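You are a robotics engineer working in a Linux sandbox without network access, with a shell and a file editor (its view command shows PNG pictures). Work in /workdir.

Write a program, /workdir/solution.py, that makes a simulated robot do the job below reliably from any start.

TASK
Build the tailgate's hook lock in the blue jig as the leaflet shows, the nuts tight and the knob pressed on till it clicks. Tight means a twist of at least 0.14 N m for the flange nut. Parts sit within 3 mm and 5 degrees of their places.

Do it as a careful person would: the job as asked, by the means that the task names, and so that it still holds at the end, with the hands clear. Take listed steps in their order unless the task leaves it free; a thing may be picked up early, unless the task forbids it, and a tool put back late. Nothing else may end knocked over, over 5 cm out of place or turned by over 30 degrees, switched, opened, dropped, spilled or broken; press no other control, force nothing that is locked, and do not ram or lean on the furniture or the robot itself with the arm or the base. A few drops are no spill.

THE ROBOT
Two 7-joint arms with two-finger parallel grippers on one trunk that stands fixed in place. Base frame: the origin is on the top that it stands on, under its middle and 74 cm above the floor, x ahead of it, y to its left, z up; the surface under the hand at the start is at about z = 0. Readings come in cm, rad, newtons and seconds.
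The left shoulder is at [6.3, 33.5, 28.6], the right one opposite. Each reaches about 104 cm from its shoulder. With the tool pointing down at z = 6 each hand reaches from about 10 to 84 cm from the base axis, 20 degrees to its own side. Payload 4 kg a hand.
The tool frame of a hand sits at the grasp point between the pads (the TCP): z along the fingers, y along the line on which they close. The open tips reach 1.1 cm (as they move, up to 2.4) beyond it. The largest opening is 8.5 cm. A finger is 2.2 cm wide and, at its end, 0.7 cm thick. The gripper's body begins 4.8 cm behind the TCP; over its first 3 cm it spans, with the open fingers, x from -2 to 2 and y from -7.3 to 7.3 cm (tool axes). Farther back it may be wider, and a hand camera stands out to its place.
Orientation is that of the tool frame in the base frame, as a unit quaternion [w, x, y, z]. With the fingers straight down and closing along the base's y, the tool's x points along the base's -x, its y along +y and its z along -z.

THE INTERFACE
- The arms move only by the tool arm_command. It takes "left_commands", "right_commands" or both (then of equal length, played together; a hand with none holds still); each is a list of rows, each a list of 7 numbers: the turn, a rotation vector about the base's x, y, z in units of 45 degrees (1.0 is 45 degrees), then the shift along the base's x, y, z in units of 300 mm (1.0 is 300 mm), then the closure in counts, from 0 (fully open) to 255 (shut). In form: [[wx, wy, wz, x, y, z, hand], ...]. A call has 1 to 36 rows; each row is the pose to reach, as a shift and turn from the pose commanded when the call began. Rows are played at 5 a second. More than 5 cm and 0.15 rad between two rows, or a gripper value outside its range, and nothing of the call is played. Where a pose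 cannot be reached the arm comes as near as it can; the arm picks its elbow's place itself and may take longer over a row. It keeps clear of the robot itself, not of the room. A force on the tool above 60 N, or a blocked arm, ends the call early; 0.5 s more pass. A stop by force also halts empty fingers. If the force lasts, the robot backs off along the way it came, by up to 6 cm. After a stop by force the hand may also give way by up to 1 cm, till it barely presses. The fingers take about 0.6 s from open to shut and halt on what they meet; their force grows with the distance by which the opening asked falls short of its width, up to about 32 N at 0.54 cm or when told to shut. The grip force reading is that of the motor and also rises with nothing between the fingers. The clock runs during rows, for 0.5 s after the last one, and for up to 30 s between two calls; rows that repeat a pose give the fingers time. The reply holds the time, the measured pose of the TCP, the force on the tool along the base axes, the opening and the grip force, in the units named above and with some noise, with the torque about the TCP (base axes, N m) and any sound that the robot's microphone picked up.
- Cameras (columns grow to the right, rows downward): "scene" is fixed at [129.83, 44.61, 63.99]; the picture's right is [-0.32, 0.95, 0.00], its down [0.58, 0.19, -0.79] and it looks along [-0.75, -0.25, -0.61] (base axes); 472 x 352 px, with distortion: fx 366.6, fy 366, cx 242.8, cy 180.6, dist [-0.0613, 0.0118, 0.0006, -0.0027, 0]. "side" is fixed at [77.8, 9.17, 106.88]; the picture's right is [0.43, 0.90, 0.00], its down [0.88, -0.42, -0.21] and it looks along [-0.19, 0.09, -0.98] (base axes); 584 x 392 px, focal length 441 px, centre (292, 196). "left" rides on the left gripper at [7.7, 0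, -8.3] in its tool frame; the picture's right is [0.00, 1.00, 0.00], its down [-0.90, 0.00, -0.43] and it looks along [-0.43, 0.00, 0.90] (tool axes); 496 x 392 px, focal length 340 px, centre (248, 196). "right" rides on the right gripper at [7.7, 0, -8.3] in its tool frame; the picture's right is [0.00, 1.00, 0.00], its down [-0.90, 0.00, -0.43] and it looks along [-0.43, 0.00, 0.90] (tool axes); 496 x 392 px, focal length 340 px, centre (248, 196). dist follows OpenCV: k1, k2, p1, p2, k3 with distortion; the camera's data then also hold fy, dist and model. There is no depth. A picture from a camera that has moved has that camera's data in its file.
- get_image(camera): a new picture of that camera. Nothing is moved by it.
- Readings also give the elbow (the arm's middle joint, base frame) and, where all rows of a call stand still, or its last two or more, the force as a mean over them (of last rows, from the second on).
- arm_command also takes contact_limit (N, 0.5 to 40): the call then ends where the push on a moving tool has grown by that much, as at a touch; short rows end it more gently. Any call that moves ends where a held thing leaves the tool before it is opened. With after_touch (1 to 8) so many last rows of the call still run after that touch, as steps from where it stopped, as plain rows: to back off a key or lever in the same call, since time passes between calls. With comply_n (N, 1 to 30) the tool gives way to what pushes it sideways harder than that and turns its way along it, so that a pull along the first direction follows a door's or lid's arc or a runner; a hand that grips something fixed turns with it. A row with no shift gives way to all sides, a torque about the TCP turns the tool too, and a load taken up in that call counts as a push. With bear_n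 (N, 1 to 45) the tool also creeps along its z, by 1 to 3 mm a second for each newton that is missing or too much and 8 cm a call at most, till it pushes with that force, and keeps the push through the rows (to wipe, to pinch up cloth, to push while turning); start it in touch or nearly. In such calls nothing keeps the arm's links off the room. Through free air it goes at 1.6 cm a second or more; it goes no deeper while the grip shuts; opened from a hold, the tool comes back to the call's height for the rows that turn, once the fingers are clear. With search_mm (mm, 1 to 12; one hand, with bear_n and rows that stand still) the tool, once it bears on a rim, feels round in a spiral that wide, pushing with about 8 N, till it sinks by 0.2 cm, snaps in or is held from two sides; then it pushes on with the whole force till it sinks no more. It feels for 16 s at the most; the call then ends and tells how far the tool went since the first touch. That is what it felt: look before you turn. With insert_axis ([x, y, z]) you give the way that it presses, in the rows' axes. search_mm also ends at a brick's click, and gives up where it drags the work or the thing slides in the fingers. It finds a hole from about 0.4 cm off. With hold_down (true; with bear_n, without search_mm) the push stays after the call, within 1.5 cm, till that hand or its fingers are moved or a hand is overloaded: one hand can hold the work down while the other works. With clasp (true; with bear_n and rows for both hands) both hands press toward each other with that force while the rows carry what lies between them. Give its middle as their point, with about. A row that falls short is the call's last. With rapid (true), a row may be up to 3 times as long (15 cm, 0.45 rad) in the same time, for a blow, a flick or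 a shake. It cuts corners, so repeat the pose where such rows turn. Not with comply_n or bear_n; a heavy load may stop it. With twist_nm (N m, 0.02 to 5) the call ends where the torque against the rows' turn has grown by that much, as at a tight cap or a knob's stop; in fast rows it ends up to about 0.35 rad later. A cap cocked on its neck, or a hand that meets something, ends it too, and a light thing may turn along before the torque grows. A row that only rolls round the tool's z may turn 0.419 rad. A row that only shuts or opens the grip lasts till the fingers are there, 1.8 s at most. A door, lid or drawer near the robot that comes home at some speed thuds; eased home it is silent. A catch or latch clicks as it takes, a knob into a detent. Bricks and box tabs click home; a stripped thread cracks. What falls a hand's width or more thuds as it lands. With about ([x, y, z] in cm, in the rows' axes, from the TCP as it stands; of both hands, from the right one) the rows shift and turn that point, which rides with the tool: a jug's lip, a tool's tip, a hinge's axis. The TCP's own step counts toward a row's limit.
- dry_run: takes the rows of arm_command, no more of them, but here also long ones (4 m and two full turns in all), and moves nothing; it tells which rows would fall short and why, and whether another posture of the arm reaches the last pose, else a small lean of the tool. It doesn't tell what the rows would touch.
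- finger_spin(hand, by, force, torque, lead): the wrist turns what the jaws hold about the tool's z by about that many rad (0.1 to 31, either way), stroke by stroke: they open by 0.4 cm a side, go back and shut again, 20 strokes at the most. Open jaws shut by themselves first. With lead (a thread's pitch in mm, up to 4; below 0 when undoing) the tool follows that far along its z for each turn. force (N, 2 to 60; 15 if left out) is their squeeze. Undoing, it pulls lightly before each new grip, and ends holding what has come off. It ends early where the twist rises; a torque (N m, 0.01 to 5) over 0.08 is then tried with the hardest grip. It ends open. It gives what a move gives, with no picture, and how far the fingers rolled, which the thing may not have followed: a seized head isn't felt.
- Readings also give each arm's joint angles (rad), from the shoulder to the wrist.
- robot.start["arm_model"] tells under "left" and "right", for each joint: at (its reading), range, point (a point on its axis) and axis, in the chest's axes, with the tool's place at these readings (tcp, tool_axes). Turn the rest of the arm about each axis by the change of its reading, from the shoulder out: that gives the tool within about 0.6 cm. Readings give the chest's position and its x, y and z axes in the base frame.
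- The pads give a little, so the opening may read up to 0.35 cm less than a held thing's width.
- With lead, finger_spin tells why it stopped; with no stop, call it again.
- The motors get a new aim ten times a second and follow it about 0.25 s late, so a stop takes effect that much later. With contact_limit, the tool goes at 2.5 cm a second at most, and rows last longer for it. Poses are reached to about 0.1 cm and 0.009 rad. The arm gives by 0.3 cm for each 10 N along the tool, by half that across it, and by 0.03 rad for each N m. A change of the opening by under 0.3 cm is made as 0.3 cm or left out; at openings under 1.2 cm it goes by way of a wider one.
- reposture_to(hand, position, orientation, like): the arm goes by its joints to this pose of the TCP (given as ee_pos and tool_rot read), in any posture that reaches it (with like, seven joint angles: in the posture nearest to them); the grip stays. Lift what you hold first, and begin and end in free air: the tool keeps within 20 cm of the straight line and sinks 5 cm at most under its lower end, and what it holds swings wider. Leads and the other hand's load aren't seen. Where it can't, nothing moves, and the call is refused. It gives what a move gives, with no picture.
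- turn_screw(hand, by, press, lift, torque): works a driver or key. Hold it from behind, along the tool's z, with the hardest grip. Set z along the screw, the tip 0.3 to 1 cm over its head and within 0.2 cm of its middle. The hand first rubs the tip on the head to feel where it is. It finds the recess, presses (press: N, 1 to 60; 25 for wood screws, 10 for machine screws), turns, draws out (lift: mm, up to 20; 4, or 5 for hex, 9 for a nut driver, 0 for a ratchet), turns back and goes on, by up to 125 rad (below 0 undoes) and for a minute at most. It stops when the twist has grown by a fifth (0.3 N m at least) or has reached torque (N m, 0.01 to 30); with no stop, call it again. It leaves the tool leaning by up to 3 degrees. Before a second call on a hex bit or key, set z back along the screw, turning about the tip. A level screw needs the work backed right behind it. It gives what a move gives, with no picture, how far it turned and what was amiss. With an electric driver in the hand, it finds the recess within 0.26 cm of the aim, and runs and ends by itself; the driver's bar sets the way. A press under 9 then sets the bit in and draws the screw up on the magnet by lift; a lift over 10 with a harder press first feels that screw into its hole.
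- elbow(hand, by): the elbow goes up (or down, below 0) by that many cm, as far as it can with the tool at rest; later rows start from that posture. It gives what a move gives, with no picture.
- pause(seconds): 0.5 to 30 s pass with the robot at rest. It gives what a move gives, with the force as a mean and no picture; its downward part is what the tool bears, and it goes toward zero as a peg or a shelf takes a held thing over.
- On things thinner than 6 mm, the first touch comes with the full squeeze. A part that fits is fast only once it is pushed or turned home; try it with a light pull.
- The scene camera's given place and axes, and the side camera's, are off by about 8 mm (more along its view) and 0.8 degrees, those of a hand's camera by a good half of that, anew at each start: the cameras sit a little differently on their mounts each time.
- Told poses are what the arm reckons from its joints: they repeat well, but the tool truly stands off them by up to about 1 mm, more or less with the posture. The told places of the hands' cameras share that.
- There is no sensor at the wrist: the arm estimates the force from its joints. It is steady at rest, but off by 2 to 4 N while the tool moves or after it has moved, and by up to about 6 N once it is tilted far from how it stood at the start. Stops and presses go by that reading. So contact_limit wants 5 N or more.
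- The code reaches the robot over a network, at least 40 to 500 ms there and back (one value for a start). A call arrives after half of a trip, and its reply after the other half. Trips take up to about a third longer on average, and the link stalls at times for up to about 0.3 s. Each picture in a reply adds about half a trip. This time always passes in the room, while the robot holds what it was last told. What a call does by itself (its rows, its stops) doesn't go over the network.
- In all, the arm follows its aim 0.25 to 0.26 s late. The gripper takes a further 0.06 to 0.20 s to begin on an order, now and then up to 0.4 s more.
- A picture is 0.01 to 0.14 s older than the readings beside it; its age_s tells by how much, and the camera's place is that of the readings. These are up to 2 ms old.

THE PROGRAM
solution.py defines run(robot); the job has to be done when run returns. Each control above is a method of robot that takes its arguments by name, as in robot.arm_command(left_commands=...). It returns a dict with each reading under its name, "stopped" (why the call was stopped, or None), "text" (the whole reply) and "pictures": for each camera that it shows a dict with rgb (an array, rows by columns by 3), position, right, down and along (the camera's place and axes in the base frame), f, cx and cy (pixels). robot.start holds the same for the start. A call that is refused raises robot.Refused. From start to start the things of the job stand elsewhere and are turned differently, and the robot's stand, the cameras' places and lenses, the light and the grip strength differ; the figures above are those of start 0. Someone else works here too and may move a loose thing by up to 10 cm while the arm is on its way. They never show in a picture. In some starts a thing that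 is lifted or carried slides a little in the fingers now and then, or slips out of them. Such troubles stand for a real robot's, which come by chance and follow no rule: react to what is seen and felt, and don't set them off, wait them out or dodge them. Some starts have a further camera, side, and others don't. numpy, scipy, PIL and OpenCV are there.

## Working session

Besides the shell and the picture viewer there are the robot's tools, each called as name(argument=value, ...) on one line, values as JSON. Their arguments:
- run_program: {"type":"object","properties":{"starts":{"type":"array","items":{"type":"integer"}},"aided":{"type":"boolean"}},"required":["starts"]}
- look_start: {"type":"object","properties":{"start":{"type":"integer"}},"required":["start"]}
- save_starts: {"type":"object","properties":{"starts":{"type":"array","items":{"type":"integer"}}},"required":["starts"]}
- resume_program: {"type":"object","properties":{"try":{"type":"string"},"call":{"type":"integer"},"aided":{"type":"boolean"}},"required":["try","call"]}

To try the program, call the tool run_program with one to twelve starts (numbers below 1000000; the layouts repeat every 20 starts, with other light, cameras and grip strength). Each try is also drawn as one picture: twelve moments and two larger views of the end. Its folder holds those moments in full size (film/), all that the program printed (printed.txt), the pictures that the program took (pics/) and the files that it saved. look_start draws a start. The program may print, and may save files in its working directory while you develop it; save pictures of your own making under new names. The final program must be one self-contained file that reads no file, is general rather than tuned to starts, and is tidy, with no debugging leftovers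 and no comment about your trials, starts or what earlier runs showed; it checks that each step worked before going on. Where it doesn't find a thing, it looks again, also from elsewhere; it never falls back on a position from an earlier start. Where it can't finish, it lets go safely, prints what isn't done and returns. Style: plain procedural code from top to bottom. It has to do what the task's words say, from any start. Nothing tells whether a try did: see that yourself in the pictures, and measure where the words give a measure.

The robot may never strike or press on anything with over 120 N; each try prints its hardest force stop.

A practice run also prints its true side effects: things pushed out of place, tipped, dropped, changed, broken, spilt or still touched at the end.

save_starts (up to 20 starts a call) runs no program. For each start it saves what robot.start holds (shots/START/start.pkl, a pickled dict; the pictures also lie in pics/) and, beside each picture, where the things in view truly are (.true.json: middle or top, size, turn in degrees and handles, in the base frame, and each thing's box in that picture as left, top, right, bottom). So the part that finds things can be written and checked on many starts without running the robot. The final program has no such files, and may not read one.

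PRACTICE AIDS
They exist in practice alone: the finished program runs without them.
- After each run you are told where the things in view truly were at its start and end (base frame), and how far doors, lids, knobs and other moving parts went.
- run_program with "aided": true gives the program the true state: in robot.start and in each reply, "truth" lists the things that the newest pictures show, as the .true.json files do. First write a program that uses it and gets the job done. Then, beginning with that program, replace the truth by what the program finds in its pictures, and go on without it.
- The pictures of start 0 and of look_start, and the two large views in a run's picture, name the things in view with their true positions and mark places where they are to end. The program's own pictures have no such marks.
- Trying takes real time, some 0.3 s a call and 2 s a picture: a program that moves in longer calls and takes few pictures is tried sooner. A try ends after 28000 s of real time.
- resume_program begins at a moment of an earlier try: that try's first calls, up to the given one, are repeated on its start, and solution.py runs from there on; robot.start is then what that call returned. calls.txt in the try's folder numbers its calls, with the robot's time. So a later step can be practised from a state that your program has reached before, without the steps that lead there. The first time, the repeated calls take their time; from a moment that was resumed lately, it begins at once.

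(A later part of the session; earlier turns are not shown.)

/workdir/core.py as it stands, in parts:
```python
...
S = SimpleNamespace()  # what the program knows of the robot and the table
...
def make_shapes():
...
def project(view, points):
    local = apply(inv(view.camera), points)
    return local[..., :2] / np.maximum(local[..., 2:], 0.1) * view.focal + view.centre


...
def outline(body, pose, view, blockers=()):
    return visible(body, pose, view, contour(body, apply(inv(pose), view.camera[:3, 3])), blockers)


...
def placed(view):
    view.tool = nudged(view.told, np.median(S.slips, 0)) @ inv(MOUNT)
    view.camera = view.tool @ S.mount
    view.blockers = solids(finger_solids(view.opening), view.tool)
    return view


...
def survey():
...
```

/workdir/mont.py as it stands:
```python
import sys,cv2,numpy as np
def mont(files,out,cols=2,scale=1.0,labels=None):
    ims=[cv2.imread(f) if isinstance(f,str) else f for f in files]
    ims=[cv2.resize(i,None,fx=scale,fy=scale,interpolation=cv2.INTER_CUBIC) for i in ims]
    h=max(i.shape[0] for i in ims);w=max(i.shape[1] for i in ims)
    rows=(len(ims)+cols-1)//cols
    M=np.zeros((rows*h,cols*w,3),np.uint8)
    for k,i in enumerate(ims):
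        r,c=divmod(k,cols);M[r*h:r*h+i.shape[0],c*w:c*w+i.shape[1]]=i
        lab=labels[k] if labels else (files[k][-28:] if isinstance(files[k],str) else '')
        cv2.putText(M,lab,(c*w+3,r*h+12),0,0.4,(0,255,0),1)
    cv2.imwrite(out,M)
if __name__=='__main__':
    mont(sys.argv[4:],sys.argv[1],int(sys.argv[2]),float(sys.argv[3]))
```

run_program(starts=[6,7,8,9,10,11,13,14,15,16,17,18], aided=true)

```text
start 6: the program ran to its end; ended at 74 s after 42 calls; force stops 0; side effects: none; picture: runs/009_start6/film.png
truly, at the start (base frame, cm): back plate middle [91.1, -1.7, 2.8], turned 71.0 degrees; lock hook middle [81.0, 28.3, 0.5], turned 168.0 degrees; lock lever middle [75.5, 13.5, 1.4], turned -21.0 degrees; link bar middle [60.7, 28.5, 0.4], turned 63.0 degrees; pivot bush middle [36.0, 23.5, 1.7], turned 37.0 degrees; thrust washer middle [51.1, 31.0, 1.4], turned 174.0 degrees; spacer collar middle [18.2, 25.3, 0.9], turned 16.0 degrees; link pin middle [27.5, 33.0, 3.9], turned 180.0 degrees; pivot bush middle [28.1, 17.3, 1.7], turned -103.0 degrees; thrust washer middle [45.4, 31.3, 1.4], turned -180.0 degrees; spacer collar middle [6.8, 20.5, 0.9], turned -25.0 degrees; link pin middle [22.0, 33.0, 3.9], turned -180.0 degrees; rubber buffer middle [69.7, 35.3, 1.7], turned -134.0 degrees; cover plate middle [20.2, -5.7, 1.2], turned 72.0 degrees; safety pin middle [33.7, 13.3, 1.3], turned -79.0 degrees; flange nut middle [50.8, 26.3, 0.7], turned -29.0 degrees
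truly, at the end (base frame, cm): back plate middle [91.1, -1.7, 2.8], turned 71.0 degrees; lock hook middle [81.0, 28.3, 0.5], turned 168.0 degrees; lock lever middle [75.5, 13.5, 1.4], turned -21.0 degrees; link bar middle [60.7, 28.5, 0.4], turned 63.0 degrees; pivot bush middle [36.0, 23.5, 1.7], turned 37.0 degrees; thrust washer middle [51.1, 31.0, 1.4], turned 174.0 degrees; spacer collar middle [18.2, 25.3, 0.9], turned 16.0 degrees; link pin middle [27.5, 33.0, 3.9], turned 180.0 degrees; pivot bush middle [28.1, 17.3, 1.7], turned -103.0 degrees; thrust washer middle [45.4, 31.3, 1.4], turned -180.0 degrees; spacer collar middle [6.8, 20.5, 0.9], turned -25.0 degrees; link pin middle [22.0, 33.0, 3.9], turned -180.0 degrees; rubber buffer middle [69.7, 35.3, 1.7], turned -134.0 degrees; cover plate middle [20.2, -5.7, 1.2], turned 72.0 degrees; safety pin middle [33.7, 13.3, 1.3], turned -79.0 degrees; flange nut middle [50.8, 26.3, 0.7], turned -29.0 degrees
True [50.15 15.2 ] [53.483 -6.667] -3.0515926535897933 3.495960235595703
calibrated True 8 [50.036 15.816  0.021] -3.1411777161029018 [ 0.244 -0.185 -0.838 -0.005  0.002 -0.013] 0.931796999762185
20 [53.95  -5.333] -3.044925986923127 78.20069336891174 8.580539221

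start 7: the program ran to its end; ended at 82 s after 42 calls; force stops 0; side effects: none; picture: runs/009_start7/film.png
truly, at the start (base frame, cm): back plate middle [90.3, 2.8, 2.8], turned -160.0 degrees; lock hook middle [76.4, 18.7, 0.5], turned 155.0 degrees; lock lever middle [77.7, 31.8, 1.4], turned 25.0 degrees; link bar middle [37.3, 30.2, 0.4], turned -85.0 degrees; pivot bush middle [29.8, 38.1, 1.7], turned -168.0 degrees; thrust washer middle [51.4, 32.1, 1.4], turned 179.0 degrees; spacer collar middle [27.7, 28.7, 0.9], turned -99.0 degrees; link pin middle [27.5, 33.0, 3.9], turned 180.0 degrees; pivot bush middle [15.3, 24.9, 1.7], turned -45.0 degrees; thrust washer middle [45.0, 31.5, 1.4], turned 180.0 degrees; spacer collar middle [47.4, 25.2, 0.9], turned -105.0 degrees; link pin middle [22.0, 33.0, 3.9], turned -180.0 degrees; rubber buffer middle [53.0, 5.1, 1.7], turned -72.0 degrees; cover plate middle [22.6, 9.3, 1.2], turned 180.0 degrees; safety pin middle [26.9, 21.9, 0.8], turned 154.0 degrees; flange nut middle [18.9, -3.0, 0.7], turned 174.0 degrees
truly, at the end (base frame, cm): back plate middle [90.3, 2.8, 2.8], turned -160.0 degrees; lock hook middle [76.4, 18.7, 0.5], turned 155.0 degrees; lock lever middle [77.7, 31.8, 1.4], turned 25.0 degrees; link bar middle [37.3, 30.2, 0.4], turned -85.0 degrees; pivot bush middle [29.8, 38.1, 1.7], turned -168.0 degrees; thrust washer middle [51.4, 32.1, 1.4], turned 179.0 degrees; spacer collar middle [27.7, 28.7, 0.9], turned -99.0 degrees; link pin middle [27.5, 33.0, 3.9], turned 180.0 degrees; pivot bush middle [15.3, 24.9, 1.7], turned -45.0 degrees; thrust washer middle [45.0, 31.5, 1.4], turned 180.0 degrees; spacer collar middle [47.4, 25.2, 0.9], turned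 -105.0 degrees; link pin middle [22.0, 33.0, 3.9], turned -180.0 degrees; rubber buffer middle [53.0, 5.1, 1.7], turned -72.0 degrees; cover plate middle [22.6, 9.3, 1.2], turned 180.0 degrees; safety pin middle [26.9, 21.9, 0.8], turned 154.0 degrees; flange nut middle [18.9, -3.0, 0.7], turned 174.0 degrees
True [50.15 15.45] [46.633 -4.   ] 3.086592653589793 3.74716854095459
calibrated True 8 [49.992 15.841 -0.069] -3.1412619238401915 [ 0.306  0.266 -0.16   0.    -0.005  0.002] 0.9177165197016323
20 [46.583 -3.417] 3.079925986923126 88.77304530143738 10.020145494

start 8: the program ran to its end; ended at 80 s after 42 calls; force stops 0; side effects: none; picture: runs/009_start8/film.png
truly, at the start (base frame, cm): back plate middle [81.0, 0.5, 2.8], turned -74.0 degrees; lock hook middle [78.1, 19.4, 0.5], turned 141.0 degrees; lock lever middle [93.3, 25.5, 1.4], turned 158.0 degrees; link bar middle [62.2, 33.8, 0.4], turned 161.0 degrees; pivot bush middle [13.5, 5.3, 1.7], turned -13.0 degrees; thrust washer middle [51.0, 31.5, 1.4], turned 180.0 degrees; spacer collar middle [37.0, 35.9, 0.9], turned 124.0 degrees; pivot bush middle [29.2, 28.2, 1.7], turned -173.0 degrees; thrust washer middle [44.5, 32.0, 1.4], turned -176.0 degrees; spacer collar middle [18.8, 23.5, 0.9], turned 154.0 degrees; rubber buffer middle [11.9, 19.3, 1.7], turned -118.0 degrees; cover plate middle [24.3, 12.5, 1.2], turned -173.0 degrees; safety pin middle [20.1, -7.1, 0.8], turned 36.0 degrees; flange nut middle [6.7, 12.7, 0.7], turned -100.0 degrees; flange nut middle [23.7, 0.0, 0.7], turned 34.0 degrees; flange nut middle [27.2, 23.5, 0.7], turned -169.0 degrees
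truly, at the end (base frame, cm): back plate middle [81.0, 0.5, 2.8], turned -74.0 degrees; lock hook middle [78.1, 19.4, 0.5], turned 141.0 degrees; lock lever middle [93.3, 25.5, 1.4], turned 158.0 degrees; link bar middle [62.2, 33.8, 0.4], turned 161.0 degrees; pivot bush middle [13.5, 5.3, 1.7], turned -13.0 degrees; thrust washer middle [51.0, 31.5, 1.4], turned 180.0 degrees; spacer collar middle [37.0, 35.9, 0.9], turned 124.0 degrees; link pin middle [27.5, 33.0, 3.9], turned 180.0 degrees; pivot bush middle [29.2, 28.2, 1.7], turned -173.0 degrees; thrust washer middle [44.5, 32.0, 1.4], turned -176.0 degrees; spacer collar middle [18.8, 23.5, 0.9], turned 154.0 degrees; link pin middle [22.0, 33.0, 3.9], turned -180.0 degrees; rubber buffer middle [11.9, 19.3, 1.7], turned -118.0 degrees; cover plate middle [24.3, 12.5, 1.2], turned -173.0 degrees; safety pin middle [20.1, -7.1, 0.8], turned 36.0 degrees; flange nut middle [6.7, 12.7, 0.7], turned -100.0 degrees
True [51.35 15.05] [51.95  -0.483] -3.1365926535897932 4.80131459236145
calibrated True 8 [49.997 15.816 -0.02 ] 3.1400072432024766 [-0.523 -0.112  0.835  0.008 -0.007  0.007] 0.9347056369313379
20 [52.733  0.15 ] -3.121592653589793 86.7798023223877 9.683790238

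start 9: the program ran to its end; ended at 64 s after 42 calls; force stops 0; side effects: none; picture: runs/009_start9/film.png
truly, at the start (base frame, cm): back plate middle [88.7, 13.8, 2.8], turned -130.0 degrees; lock hook middle [74.9, 31.6, 0.5], turned 81.0 degrees; lock lever middle [94.3, 31.4, 1.4], turned -176.0 degrees; link bar middle [63.0, 34.6, 0.4], turned 148.0 degrees; pivot bush middle [32.4, 30.3, 1.7], turned 156.0 degrees; thrust washer middle [51.0, 31.5, 1.4], turned 180.0 degrees; spacer collar middle [39.9, 3.8, 0.9], turned 137.0 degrees; link pin middle [27.5, 33.0, 3.9], turned 180.0 degrees; pivot bush middle [51.7, 26.1, 1.7], turned -60.0 degrees; thrust washer middle [45.0, 31.5, 1.4], turned 180.0 degrees; spacer collar middle [12.3, 23.0, 0.9], turned -51.0 degrees; link pin middle [22.0, 33.0, 3.9], turned -180.0 degrees; rubber buffer middle [20.0, 22.7, 1.7], turned 100.0 degrees; cover plate middle [17.4, -2.3, 1.2], turned -65.0 degrees; safety pin middle [27.3, 25.1, 0.8], turned -83.0 degrees; flange nut middle [0.3, 23.1, 0.7], turned 58.0 degrees
truly, at the end (base frame, cm): back plate middle [88.7, 13.8, 2.8], turned -130.0 degrees; lock hook middle [74.9, 31.6, 0.5], turned 81.0 degrees; lock lever middle [94.3, 31.4, 1.4], turned -176.0 degrees; link bar middle [63.0, 34.6, 0.4], turned 148.0 degrees; pivot bush middle [32.4, 30.3, 1.7], turned 156.0 degrees; thrust washer middle [51.0, 31.5, 1.4], turned 180.0 degrees; spacer collar middle [39.9, 3.8, 0.9], turned 137.0 degrees; link pin middle [27.5, 33.0, 3.9], turned 180.0 degrees; pivot bush middle [51.7, 26.1, 1.7], turned -60.0 degrees; thrust washer middle [45.0, 31.5, 1.4], turned 180.0 degrees; spacer collar middle [12.3, 23.0, 0.9], turned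 -51.0 degrees; link pin middle [22.0, 33.0, 3.9], turned -180.0 degrees; rubber buffer middle [20.0, 22.7, 1.7], turned 100.0 degrees; cover plate middle [17.4, -2.3, 1.2], turned -65.0 degrees; safety pin middle [27.3, 25.1, 0.8], turned -83.0 degrees; flange nut middle [0.3, 23.1, 0.7], turned 58.0 degrees
True [49.2 15.6] [54.1   -6.483] 2.891592653589793 2.940772533416748
calibrated True 8 [50.046 15.962 -0.067] -3.139080731334577 [ 0.108  0.205  0.862 -0.     0.001 -0.   ] 0.8652220565915427
20 [54.05  -5.933] 2.8865926535897932 71.79076480865479 8.537193263

start 10: the program ran to its end; ended at 79 s after 42 calls; force stops 0; side effects: none; picture: runs/009_start10/film.png
truly, at the start (base frame, cm): back plate middle [85.3, 7.1, 2.8], turned -105.0 degrees; lock hook middle [76.7, 24.7, 0.5], turned 179.0 degrees; lock lever middle [90.1, 25.6, 1.4], turned 90.0 degrees; link bar middle [60.3, 28.3, 0.4], turned 67.0 degrees; pivot bush middle [30.3, 25.0, 1.7], turned -142.0 degrees; thrust washer middle [51.0, 31.5, 1.4], turned 180.0 degrees; spacer collar middle [24.9, 27.0, 0.9], turned 81.0 degrees; link pin middle [27.5, 33.0, 3.9], turned 180.0 degrees; pivot bush middle [35.3, 36.1, 1.7], turned -142.0 degrees; thrust washer middle [45.0, 31.5, 1.4], turned 180.0 degrees; spacer collar middle [-0.3, 23.5, 0.9], turned 47.0 degrees; link pin middle [22.0, 33.0, 3.9], turned -180.0 degrees; rubber buffer middle [39.6, 5.1, 1.7], turned -38.0 degrees; cover plate middle [19.9, 8.1, 1.2], turned -180.0 degrees; safety pin middle [32.8, 19.5, 1.3], turned -100.0 degrees; flange nut middle [25.2, 20.6, 0.7], turned -2.0 degrees
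truly, at the end (base frame, cm): back plate middle [85.3, 7.1, 2.8], turned -105.0 degrees; lock hook middle [76.7, 24.7, 0.5], turned 179.0 degrees; lock lever middle [90.1, 25.6, 1.4], turned 90.0 degrees; link bar middle [60.3, 28.3, 0.4], turned 67.0 degrees; pivot bush middle [30.3, 25.0, 1.7], turned -142.0 degrees; thrust washer middle [51.0, 31.5, 1.4], turned 180.0 degrees; spacer collar middle [24.9, 27.0, 0.9], turned 81.0 degrees; link pin middle [27.5, 33.0, 3.9], turned 180.0 degrees; pivot bush middle [35.3, 36.1, 1.7], turned -142.0 degrees; thrust washer middle [45.0, 31.5, 1.4], turned 180.0 degrees; spacer collar middle [-0.3, 23.5, 0.9], turned 47.0 degrees; link pin middle [22.0, 33.0, 3.9], turned -180.0 degrees; rubber buffer middle [39.6, 5.1, 1.7], turned -38.0 degrees; cover plate middle [19.9, 8.1, 1.2], turned -180.0 degrees; safety pin middle [32.8, 19.5, 1.3], turned -100.0 degrees; flange nut middle [25.2, 20.6, 0.7], turned -2.0 degrees
True [49.8  14.85] [54.3 -6.9] 2.986592653589793 5.180021524429321
calibrated True 8 [49.981 15.87  -0.01 ] -3.1415459714620835 [-0.045  0.238 -0.561 -0.009 -0.007  0.006] 0.9465694498208731
20 [53.3   -5.467] 2.984925986923126 84.76536893844604 9.960766477

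start 11: the program ran to its end; ended at 96 s after 42 calls; force stops 0; side effects: none; picture: runs/009_start11/film.png
truly, at the start (base frame, cm): back plate middle [87.8, 4.8, 2.8], turned 29.0 degrees; lock hook middle [73.0, 30.1, 0.5], turned 8.0 degrees; lock lever middle [86.3, 28.4, 1.4], turned 76.0 degrees; link bar middle [62.5, 29.8, 0.4], turned -112.0 degrees; pivot bush middle [44.7, 34.2, 1.7], turned -7.0 degrees; thrust washer middle [56.0, 31.5, 1.4], turned 180.0 degrees; spacer collar middle [38.6, 35.2, 0.9], turned 122.0 degrees; link pin middle [32.5, 33.0, 3.9], turned 180.0 degrees; pivot bush middle [56.7, 6.1, 1.7], turned -60.0 degrees; thrust washer middle [49.7, 31.6, 1.4], turned 179.0 degrees; spacer collar middle [15.8, 25.4, 0.9], turned 101.0 degrees; link pin middle [27.0, 33.0, 3.9], turned -180.0 degrees; rubber buffer middle [11.3, 19.4, 1.7], turned 45.0 degrees; cover plate middle [26.3, 10.4, 1.2], turned 10.0 degrees; safety pin middle [5.1, 20.4, 0.8], turned -14.0 degrees; flange nut middle [46.0, 3.3, 0.7], turned -163.0 degrees
truly, at the end (base frame, cm): back plate middle [87.8, 4.8, 2.8], turned 29.0 degrees; lock hook middle [73.0, 30.1, 0.5], turned 8.0 degrees; lock lever middle [86.3, 28.4, 1.4], turned 76.0 degrees; link bar middle [62.5, 29.8, 0.4], turned -112.0 degrees; pivot bush middle [44.7, 34.2, 1.7], turned -7.0 degrees; thrust washer middle [56.0, 31.5, 1.4], turned 180.0 degrees; spacer collar middle [38.6, 35.2, 0.9], turned 122.0 degrees; link pin middle [32.5, 33.0, 3.9], turned 180.0 degrees; pivot bush middle [56.7, 6.1, 1.7], turned -60.0 degrees; thrust washer middle [49.7, 31.6, 1.4], turned 179.0 degrees; spacer collar middle [15.8, 25.4, 0.9], turned 101.0 degrees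; link pin middle [27.0, 33.0, 3.9], turned -180.0 degrees; rubber buffer middle [11.3, 19.4, 1.7], turned 45.0 degrees; cover plate middle [26.3, 10.4, 1.2], turned 10.0 degrees; safety pin middle [5.1, 20.4, 0.8], turned -14.0 degrees; flange nut middle [46.0, 3.3, 0.7], turned -163.0 degrees
True [54.433 16.   ] [49.567 -5.467] 2.95825932025646 4.2476806640625
calibrated True 8 [55.058 15.842  0.002] -3.1404099006156487 [-0.36  -0.309  0.272  0.004  0.001  0.008] 0.9507146574222008
20 [49.433 -5.517] 2.9682593202564598 96.07631349563599 10.221565277

start 13: the program ran to its end; ended at 80 s after 45 calls; force stops 0; side effects: none; picture: runs/009_start13/film.png
truly, at the start (base frame, cm): back plate middle [17.5, -3.6, 2.8], turned 46.0 degrees; lock hook middle [13.7, -21.5, 0.5], turned 93.0 degrees; lock lever middle [28.4, -30.3, 1.4], turned -19.0 degrees; link bar middle [38.7, -5.7, 0.4], turned -138.0 degrees; pivot bush middle [42.3, -33.2, 1.7], turned 169.0 degrees; thrust washer middle [49.0, -32.0, 1.4], turned 9.0 degrees; spacer collar middle [89.9, -26.7, 0.9], turned 55.0 degrees; link pin middle [72.5, -33.0, 3.9], turned 0.0 degrees; pivot bush middle [76.2, -2.4, 1.7], turned -25.0 degrees; thrust washer middle [55.3, -31.8, 1.4], turned 2.0 degrees; spacer collar middle [74.4, -6.6, 0.9], turned 73.0 degrees; link pin middle [78.0, -33.0, 3.9], turned 0.0 degrees; rubber buffer middle [53.0, -2.9, 1.7], turned 139.0 degrees; cover plate middle [75.0, -15.0, 1.2], turned 4.0 degrees; safety pin middle [60.9, -33.4, 0.8], turned 37.0 degrees; flange nut middle [75.9, -38.1, 0.7], turned -20.0 degrees
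truly, at the end (base frame, cm): back plate middle [17.5, -3.6, 2.8], turned 46.0 degrees; lock hook middle [13.7, -21.5, 0.5], turned 93.0 degrees; lock lever middle [28.4, -30.3, 1.4], turned -19.0 degrees; link bar middle [38.7, -5.7, 0.4], turned -138.0 degrees; pivot bush middle [42.3, -33.2, 1.7], turned 169.0 degrees; thrust washer middle [49.0, -32.0, 1.4], turned 9.0 degrees; spacer collar middle [89.9, -26.7, 0.9], turned 55.0 degrees; link pin middle [72.5, -33.0, 3.9], turned 0.0 degrees; pivot bush middle [76.2, -2.4, 1.7], turned -25.0 degrees; thrust washer middle [55.3, -31.8, 1.4], turned 2.0 degrees; spacer collar middle [74.4, -6.6, 0.9], turned 73.0 degrees; link pin middle [78.0, -33.0, 3.9], turned 0.0 degrees; rubber buffer middle [53.0, -2.9, 1.7], turned 139.0 degrees; cover plate middle [75.0, -15.0, 1.2], turned 4.0 degrees; safety pin middle [60.9, -33.4, 0.8], turned 37.0 degrees; flange nut middle [75.9, -38.1, 0.7], turned -20.0 degrees
True [ 50.85 -16.2 ] [51.7   5.95] 0.11833333333333339 4.824385643005371
calibrated True 8 [ 50.03  -15.884  -0.023] -0.0004891545818219099 [ 0.053 -0.197  0.206  0.001  0.003 -0.002] 0.9235350502390699
20 [50.383  6.05 ] 0.1100000000000001 91.14687943458557 9.809282511

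start 14: the program ran to its end; ended at 81 s after 42 calls; force stops 0; side effects: none; picture: runs/009_start14/film.png
truly, at the start (base frame, cm): back plate middle [86.4, 9.0, 2.8], turned -159.0 degrees; lock hook middle [77.1, 27.1, 0.5], turned 176.0 degrees; lock lever middle [79.9, 36.2, 1.4], turned -174.0 degrees; link bar middle [68.9, 9.4, 0.4], turned 35.0 degrees; pivot bush middle [15.6, 22.8, 1.7], turned 155.0 degrees; thrust washer middle [51.0, 31.5, 1.4], turned 180.0 degrees; spacer collar middle [10.6, 26.0, 0.9], turned -138.0 degrees; link pin middle [27.5, 33.0, 3.9], turned 180.0 degrees; pivot bush middle [58.1, 28.0, 1.7], turned -152.0 degrees; thrust washer middle [45.4, 31.9, 1.4], turned -175.0 degrees; spacer collar middle [32.2, 35.9, 0.9], turned -75.0 degrees; link pin middle [22.0, 33.0, 3.9], turned -180.0 degrees; rubber buffer middle [65.8, 37.4, 1.7], turned -95.0 degrees; cover plate middle [14.6, -3.5, 1.2], turned -143.0 degrees; safety pin middle [36.9, 30.5, 0.8], turned -51.0 degrees; flange nut middle [24.1, 25.6, 0.7], turned 31.0 degrees
truly, at the end (base frame, cm): back plate middle [86.4, 9.0, 2.8], turned -159.0 degrees; lock hook middle [77.1, 27.1, 0.5], turned 176.0 degrees; lock lever middle [79.9, 36.2, 1.4], turned -174.0 degrees; link bar middle [68.9, 9.4, 0.4], turned 35.0 degrees; pivot bush middle [15.6, 22.8, 1.7], turned 155.0 degrees; thrust washer middle [51.0, 31.5, 1.4], turned 180.0 degrees; spacer collar middle [10.6, 26.0, 0.9], turned -138.0 degrees; link pin middle [27.5, 33.0, 3.9], turned 180.0 degrees; pivot bush middle [58.1, 28.0, 1.7], turned -152.0 degrees; thrust washer middle [45.4, 31.9, 1.4], turned -175.0 degrees; spacer collar middle [32.2, 35.9, 0.9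], turned -75.0 degrees; link pin middle [22.0, 33.0, 3.9], turned -180.0 degrees; rubber buffer middle [65.8, 37.4, 1.7], turned -95.0 degrees; cover plate middle [14.6, -3.5, 1.2], turned -143.0 degrees; safety pin middle [36.9, 30.5, 0.8], turned -51.0 degrees; flange nut middle [24.1, 25.6, 0.7], turned 31.0 degrees
True [50.8 15.3] [51.05 -7.05] -2.92825932025646 4.389673471450806
calibrated True 8 [50.005 15.837 -0.138] -3.1404871614088914 [ 0.428 -0.29  -0.329  0.001 -0.001 -0.005] 0.9376607046770246
20 [50.483 -5.967] -2.944925986923127 90.3785138130188 10.783289174

start 15: the program ran to its end; ended at 77 s after 42 calls; force stops 0; side effects: none; picture: runs/009_start15/film.png
truly, at the start (base frame, cm): back plate middle [78.0, 7.3, 2.8], turned -9.0 degrees; lock hook middle [73.8, 22.9, 0.5], turned -122.0 degrees; lock lever middle [90.8, 24.2, 1.4], turned -116.0 degrees; link bar middle [55.6, 36.1, 0.4], turned -11.0 degrees; pivot bush middle [28.4, 20.7, 1.7], turned 42.0 degrees; thrust washer middle [51.0, 31.5, 1.4], turned 180.0 degrees; spacer collar middle [8.7, 0.8, 0.9], turned -164.0 degrees; link pin middle [27.5, 33.0, 3.9], turned 180.0 degrees; pivot bush middle [11.7, 25.3, 1.7], turned 43.0 degrees; thrust washer middle [45.0, 31.5, 1.4], turned 180.0 degrees; spacer collar middle [23.5, -4.5, 0.9], turned -169.0 degrees; link pin middle [22.0, 33.0, 3.9], turned -180.0 degrees; rubber buffer middle [57.1, 27.6, 1.7], turned -8.0 degrees; cover plate middle [22.8, 7.6, 1.2], turned -178.0 degrees; safety pin middle [30.6, 27.6, 0.8], turned -102.0 degrees; flange nut middle [39.8, 25.8, 0.7], turned -52.0 degrees
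truly, at the end (base frame, cm): back plate middle [78.0, 7.3, 2.8], turned -9.0 degrees; lock hook middle [73.8, 22.9, 0.5], turned -122.0 degrees; lock lever middle [90.8, 24.2, 1.4], turned -116.0 degrees; link bar middle [55.6, 36.1, 0.4], turned -11.0 degrees; pivot bush middle [28.4, 20.7, 1.7], turned 42.0 degrees; thrust washer middle [51.0, 31.5, 1.4], turned 180.0 degrees; spacer collar middle [8.7, 0.8, 0.9], turned -164.0 degrees; link pin middle [27.5, 33.0, 3.9], turned 180.0 degrees; pivot bush middle [11.7, 25.3, 1.7], turned 43.0 degrees; thrust washer middle [45.0, 31.5, 1.4], turned 180.0 degrees; spacer collar middle [23.5, -4.5, 0.9], turned -169.0 degrees; link pin middle [22.0, 33.0, 3.9], turned -180.0 degrees; rubber buffer middle [57.1, 27.6, 1.7], turned -8.0 degrees; cover plate middle [22.8, 7.6, 1.2], turned -178.0 degrees; safety pin middle [30.6, 27.6, 0.8], turned -102.0 degrees; flange nut middle [39.8, 25.8, 0.7], turned -52.0 degrees
True [49.65 15.95] [48.3  -4.75] -3.0665926535897934 7.0696516036987305
calibrated True 8 [50.099 15.758 -0.073] -3.1392085359455493 [ 0.248 -0.087  0.076 -0.006  0.006 -0.001] 0.9052354529706196
20 [48.65  -5.733] -3.0599259869231266 93.61879181861877 9.119732173

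start 16: the program ran to its end; ended at 82 s after 43 calls; force stops 0; side effects: none; picture: runs/009_start16/film.png
truly, at the start (base frame, cm): back plate middle [23.9, -7.4, 2.8], turned 9.0 degrees; lock hook middle [27.0, -27.7, 0.5], turned -74.0 degrees; lock lever middle [5.9, -20.9, 1.4], turned 169.0 degrees; link bar middle [59.2, -33.6, 0.4], turned 111.0 degrees; pivot bush middle [43.7, -33.4, 1.7], turned 125.0 degrees; thrust washer middle [49.0, -31.5, 1.4], turned 0.0 degrees; spacer collar middle [76.2, -20.4, 0.9], turned 59.0 degrees; link pin middle [72.5, -33.0, 3.9], turned 0.0 degrees; pivot bush middle [65.2, -23.7, 1.7], turned 41.0 degrees; thrust washer middle [55.0, -31.5, 1.4], turned 0.0 degrees; spacer collar middle [72.2, -28.4, 0.9], turned 169.0 degrees; link pin middle [78.0, -33.0, 3.9], turned 0.0 degrees; rubber buffer middle [85.5, -23.1, 1.7], turned -76.0 degrees; cover plate middle [80.5, -1.1, 1.2], turned 173.0 degrees; safety pin middle [88.0, -17.7, 0.8], turned 134.0 degrees; flange nut middle [66.1, -34.9, 0.7], turned 28.0 degrees
truly, at the end (base frame, cm): back plate middle [23.9, -7.4, 2.8], turned 9.0 degrees; lock hook middle [27.0, -27.7, 0.5], turned -74.0 degrees; lock lever middle [5.9, -20.9, 1.4], turned 169.0 degrees; link bar middle [59.2, -33.6, 0.4], turned 111.0 degrees; pivot bush middle [43.7, -33.4, 1.7], turned 125.0 degrees; thrust washer middle [49.0, -31.5, 1.4], turned 0.0 degrees; spacer collar middle [76.2, -20.4, 0.9], turned 59.0 degrees; link pin middle [72.5, -33.0, 3.9], turned 0.0 degrees; pivot bush middle [65.2, -23.7, 1.7], turned 41.0 degrees; thrust washer middle [55.0, -31.5, 1.4], turned 0.0 degrees; spacer collar middle [72.2, -28.4, 0.9], turned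 169.0 degrees; link pin middle [78.0, -33.0, 3.9], turned 0.0 degrees; rubber buffer middle [85.5, -23.1, 1.7], turned -76.0 degrees; cover plate middle [80.5, -1.1, 1.2], turned 173.0 degrees; safety pin middle [88.0, -17.7, 0.8], turned 134.0 degrees; flange nut middle [66.1, -34.9, 0.7], turned 28.0 degrees
True [ 50.4  -15.45] [46.283  6.15 ] 0.19666666666666677 6.114103078842163
calibrated True 8 [ 49.946 -15.851  -0.032] 0.0011007681541056486 [-0.517 -0.242  0.986  0.007 -0.003  0.003] 0.8835436346784343
20 [45.433  5.6  ] 0.19500000000000017 95.43599271774292 9.180337133

start 17: the program ran to its end; ended at 75 s after 42 calls; force stops 0; side effects: none; picture: runs/009_start17/film.png
truly, at the start (base frame, cm): back plate middle [15.8, -8.7, 2.8], turned -177.0 degrees; lock hook middle [23.7, -23.7, 0.5], turned -7.0 degrees; lock lever middle [19.7, -34.7, 1.4], turned 158.0 degrees; link bar middle [36.5, -29.9, 0.4], turned -167.0 degrees; pivot bush middle [81.6, -14.0, 1.7], turned 53.0 degrees; thrust washer middle [49.0, -31.5, 1.4], turned 0.0 degrees; spacer collar middle [55.1, -5.4, 0.9], turned 154.0 degrees; link pin middle [72.5, -33.0, 3.9], turned 0.0 degrees; pivot bush middle [68.9, -19.7, 1.7], turned 62.0 degrees; thrust washer middle [55.0, -31.5, 1.4], turned 0.0 degrees; spacer collar middle [74.3, -19.5, 0.9], turned -1.0 degrees; link pin middle [78.0, -33.0, 3.9], turned 0.0 degrees; rubber buffer middle [69.4, -25.9, 1.7], turned -80.0 degrees; cover plate middle [80.0, 4.8, 1.2], turned 79.0 degrees; safety pin middle [75.3, -26.9, 0.8], turned -22.0 degrees; flange nut middle [92.3, -34.5, 0.7], turned -166.0 degrees
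truly, at the end (base frame, cm): back plate middle [15.8, -8.7, 2.8], turned -177.0 degrees; lock hook middle [23.7, -23.7, 0.5], turned -7.0 degrees; lock lever middle [19.7, -34.7, 1.4], turned 158.0 degrees; link bar middle [36.5, -29.9, 0.4], turned -167.0 degrees; pivot bush middle [81.6, -14.0, 1.7], turned 53.0 degrees; thrust washer middle [49.0, -31.5, 1.4], turned 0.0 degrees; spacer collar middle [55.1, -5.4, 0.9], turned 154.0 degrees; link pin middle [72.5, -33.0, 3.9], turned 0.0 degrees; pivot bush middle [68.9, -19.7, 1.7], turned 62.0 degrees; thrust washer middle [55.0, -31.5, 1.4], turned 0.0 degrees; spacer collar middle [74.3, -19.5, 0.9], turned -1.0 degrees; link pin middle [78.0, -33.0, 3.9], turned 0.0 degrees; rubber buffer middle [69.4, -25.9, 1.7], turned -80.0 degrees; cover plate middle [80.0, 4.8, 1.2], turned 79.0 degrees; safety pin middle [75.3, -26.9, 0.8], turned -22.0 degrees; flange nut middle [92.3, -34.5, 0.7], turned -166.0 degrees
True [ 49.05 -16.8 ] [49.417  0.35 ] 0.14000000000000004 6.326937913894653
calibrated True 8 [ 50.086 -15.908  -0.049] -0.0006566742007156381 [ 0.276  0.443 -0.978  0.     0.    -0.002] 0.9477911641034483
20 [50.05   0.983] 0.12166666666666676 91.4733669757843 9.337589711

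start 18: the program ran to its end; ended at 84 s after 42 calls; force stops 0; side effects: none; picture: runs/009_start18/film.png
truly, at the start (base frame, cm): back plate middle [78.1, 8.4, 2.8], turned -173.0 degrees; lock hook middle [73.5, 21.0, 0.5], turned -176.0 degrees; lock lever middle [83.3, 31.9, 1.4], turned -155.0 degrees; link bar middle [71.0, 35.3, 0.4], turned -138.0 degrees; pivot bush middle [57.4, 24.5, 1.7], turned 156.0 degrees; thrust washer middle [51.0, 31.5, 1.4], turned 180.0 degrees; spacer collar middle [39.9, 25.7, 0.9], turned 143.0 degrees; link pin middle [27.5, 33.0, 3.9], turned 180.0 degrees; pivot bush middle [25.2, 23.1, 1.7], turned 89.0 degrees; thrust washer middle [45.0, 31.5, 1.4], turned 180.0 degrees; spacer collar middle [9.9, 10.3, 0.9], turned -38.0 degrees; link pin middle [22.0, 33.0, 3.9], turned -180.0 degrees; rubber buffer middle [15.5, 23.6, 1.7], turned -122.0 degrees; cover plate middle [22.9, 11.9, 1.2], turned -4.0 degrees; safety pin middle [1.2, 9.4, 0.8], turned -112.0 degrees; flange nut middle [5.9, 25.6, 0.7], turned -80.0 degrees
truly, at the end (base frame, cm): back plate middle [78.1, 8.4, 2.8], turned -173.0 degrees; lock hook middle [73.5, 21.0, 0.5], turned -176.0 degrees; lock lever middle [83.3, 31.9, 1.4], turned -155.0 degrees; link bar middle [71.0, 35.3, 0.4], turned -138.0 degrees; pivot bush middle [57.4, 24.5, 1.7], turned 156.0 degrees; thrust washer middle [51.0, 31.5, 1.4], turned 180.0 degrees; spacer collar middle [39.9, 25.7, 0.9], turned 143.0 degrees; link pin middle [27.5, 33.0, 3.9], turned 180.0 degrees; pivot bush middle [25.2, 23.1, 1.7], turned 89.0 degrees; thrust washer middle [45.0, 31.5, 1.4], turned 180.0 degrees; spacer collar middle [9.9, 10.3, 0.9], turned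 -38.0 degrees; link pin middle [22.0, 33.0, 3.9], turned -180.0 degrees; rubber buffer middle [15.5, 23.6, 1.7], turned -122.0 degrees; cover plate middle [22.9, 11.9, 1.2], turned -4.0 degrees; safety pin middle [1.2, 9.4, 0.8], turned -112.0 degrees; flange nut middle [5.9, 25.6, 0.7], turned -80.0 degrees
True [50.5  15.35] [40.15 -1.8 ] 3.106592653589793 5.914469480514526
calibrated True 8 [50.006 15.867 -0.078] 3.140929657934607 [ 0.21   0.015 -0.454  0.006 -0.003  0.008] 0.9103182368434579
20 [42.333 -1.35 ] 3.1099259869231264 98.7045202255249 9.482900431
```

```bash
cd /workdir && cat > sv.py <<'EOF'
exec(open('/workdir/core.py').read())
import pickle, glob, json, time
from mont import mont
np.set_printoptions(precision=3, suppress=True, linewidth=200)
SHAPES = make_shapes()
def unslim(d):
    v = SimpleNamespace(**d); v.image = d['rgb'].astype(np.float32) / 2; v.rgb = np.clip(v.image, 0, 255).astype(np.uint8); return v
def load(n):
    f = sorted(glob.glob(f'/workdir/runs/00[789]_start{n}/survey.pkl') + glob.glob(f'/workdir/runs/*_start{n}/survey.pkl'))[-1]
    st, vs = pickle.load(open(f, 'rb')); vars(S).clear(); vars(S).update(st); S.shapes = SHAPES
    return [placed(unslim(d)) for d in vs]
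def draw(v, ms, s=2, crop=None, gain=1.5, bl=()):
    im = cv2.resize(cv2.convertScaleAbs(np.clip(v.image, 0, 255).astype(np.uint8)[..., ::-1], alpha=gain), None, fx=s, fy=s, interpolation=cv2.INTER_CUBIC)
    for m, T in ms:
        P, _ = outline(S.shapes[m] if isinstance(m, str) else m, T, v, bl)
        for u in (project(v, P) + .5) * s - .5: cv2.circle(im, (int(u[0] * 8), int(u[1] * 8)), 4, (255, 0, 255), -1, cv2.LINE_AA, 3)
    if crop is not None:
        u = project(v, np.array(crop[0], float)); w = crop[1]; x, y = int(np.clip(u[0] - w, 0, 496 - 2 * w)), int(np.clip(u[1] - w, 0, 392 - 2 * w)); im = im[y * s:(y + 2 * w) * s, x * s:(x + 2 * w) * s]
    return im
NAMES = {'back plate': 'back plate', 'lock hook': 'hook', 'lock lever': 'lever', 'link bar': 'link bar', 'pivot bush': 'bush', 'thrust washer': 'washer', 'spacer collar': 'collar', 'link pin': 'link pin', 'rubber buffer': 'buffer', 'cover plate': 'cover plate', 'safety pin': 'safety pin', 'flange nut': 'nut'}
def truths(n):
    out = {}
    for f in glob.glob(f'/workdir/shots/{n % 20}/pics/*.true.json'):
        for t in json.load(open(f))['things']:
            if t['name'] in NAMES: out[tuple(t['centre'])] = (NAMES[t['name']], t)
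    return list(out.values())
EOF
python -c "
exec(open('sv.py').read())
V=load(9); mont([draw(v,[],1,gain=1.2) for v in V[8:]],'v/a.png',4,1.0)
print(truths(9)[:2])
"
```

```text
[('back plate', {'name': 'back plate', 'centre': [88.7, 13.8, 2.8], 'size': [15.6, 9.3, 5.5], 'yaw': -130.0, 'tilt': 0, 'foot_top_z': [0.0, 5.5], 'box': [92, 332, 182, 392]}), ('hook', {'name': 'lock hook', 'centre': [74.9, 31.6, 0.5], 'size': [11.3, 7.1, 1.0], 'yaw': 81.0, 'tilt': 0, 'foot_top_z': [0.0, 1.0], 'box': [194, 287, 262, 330]})]
```

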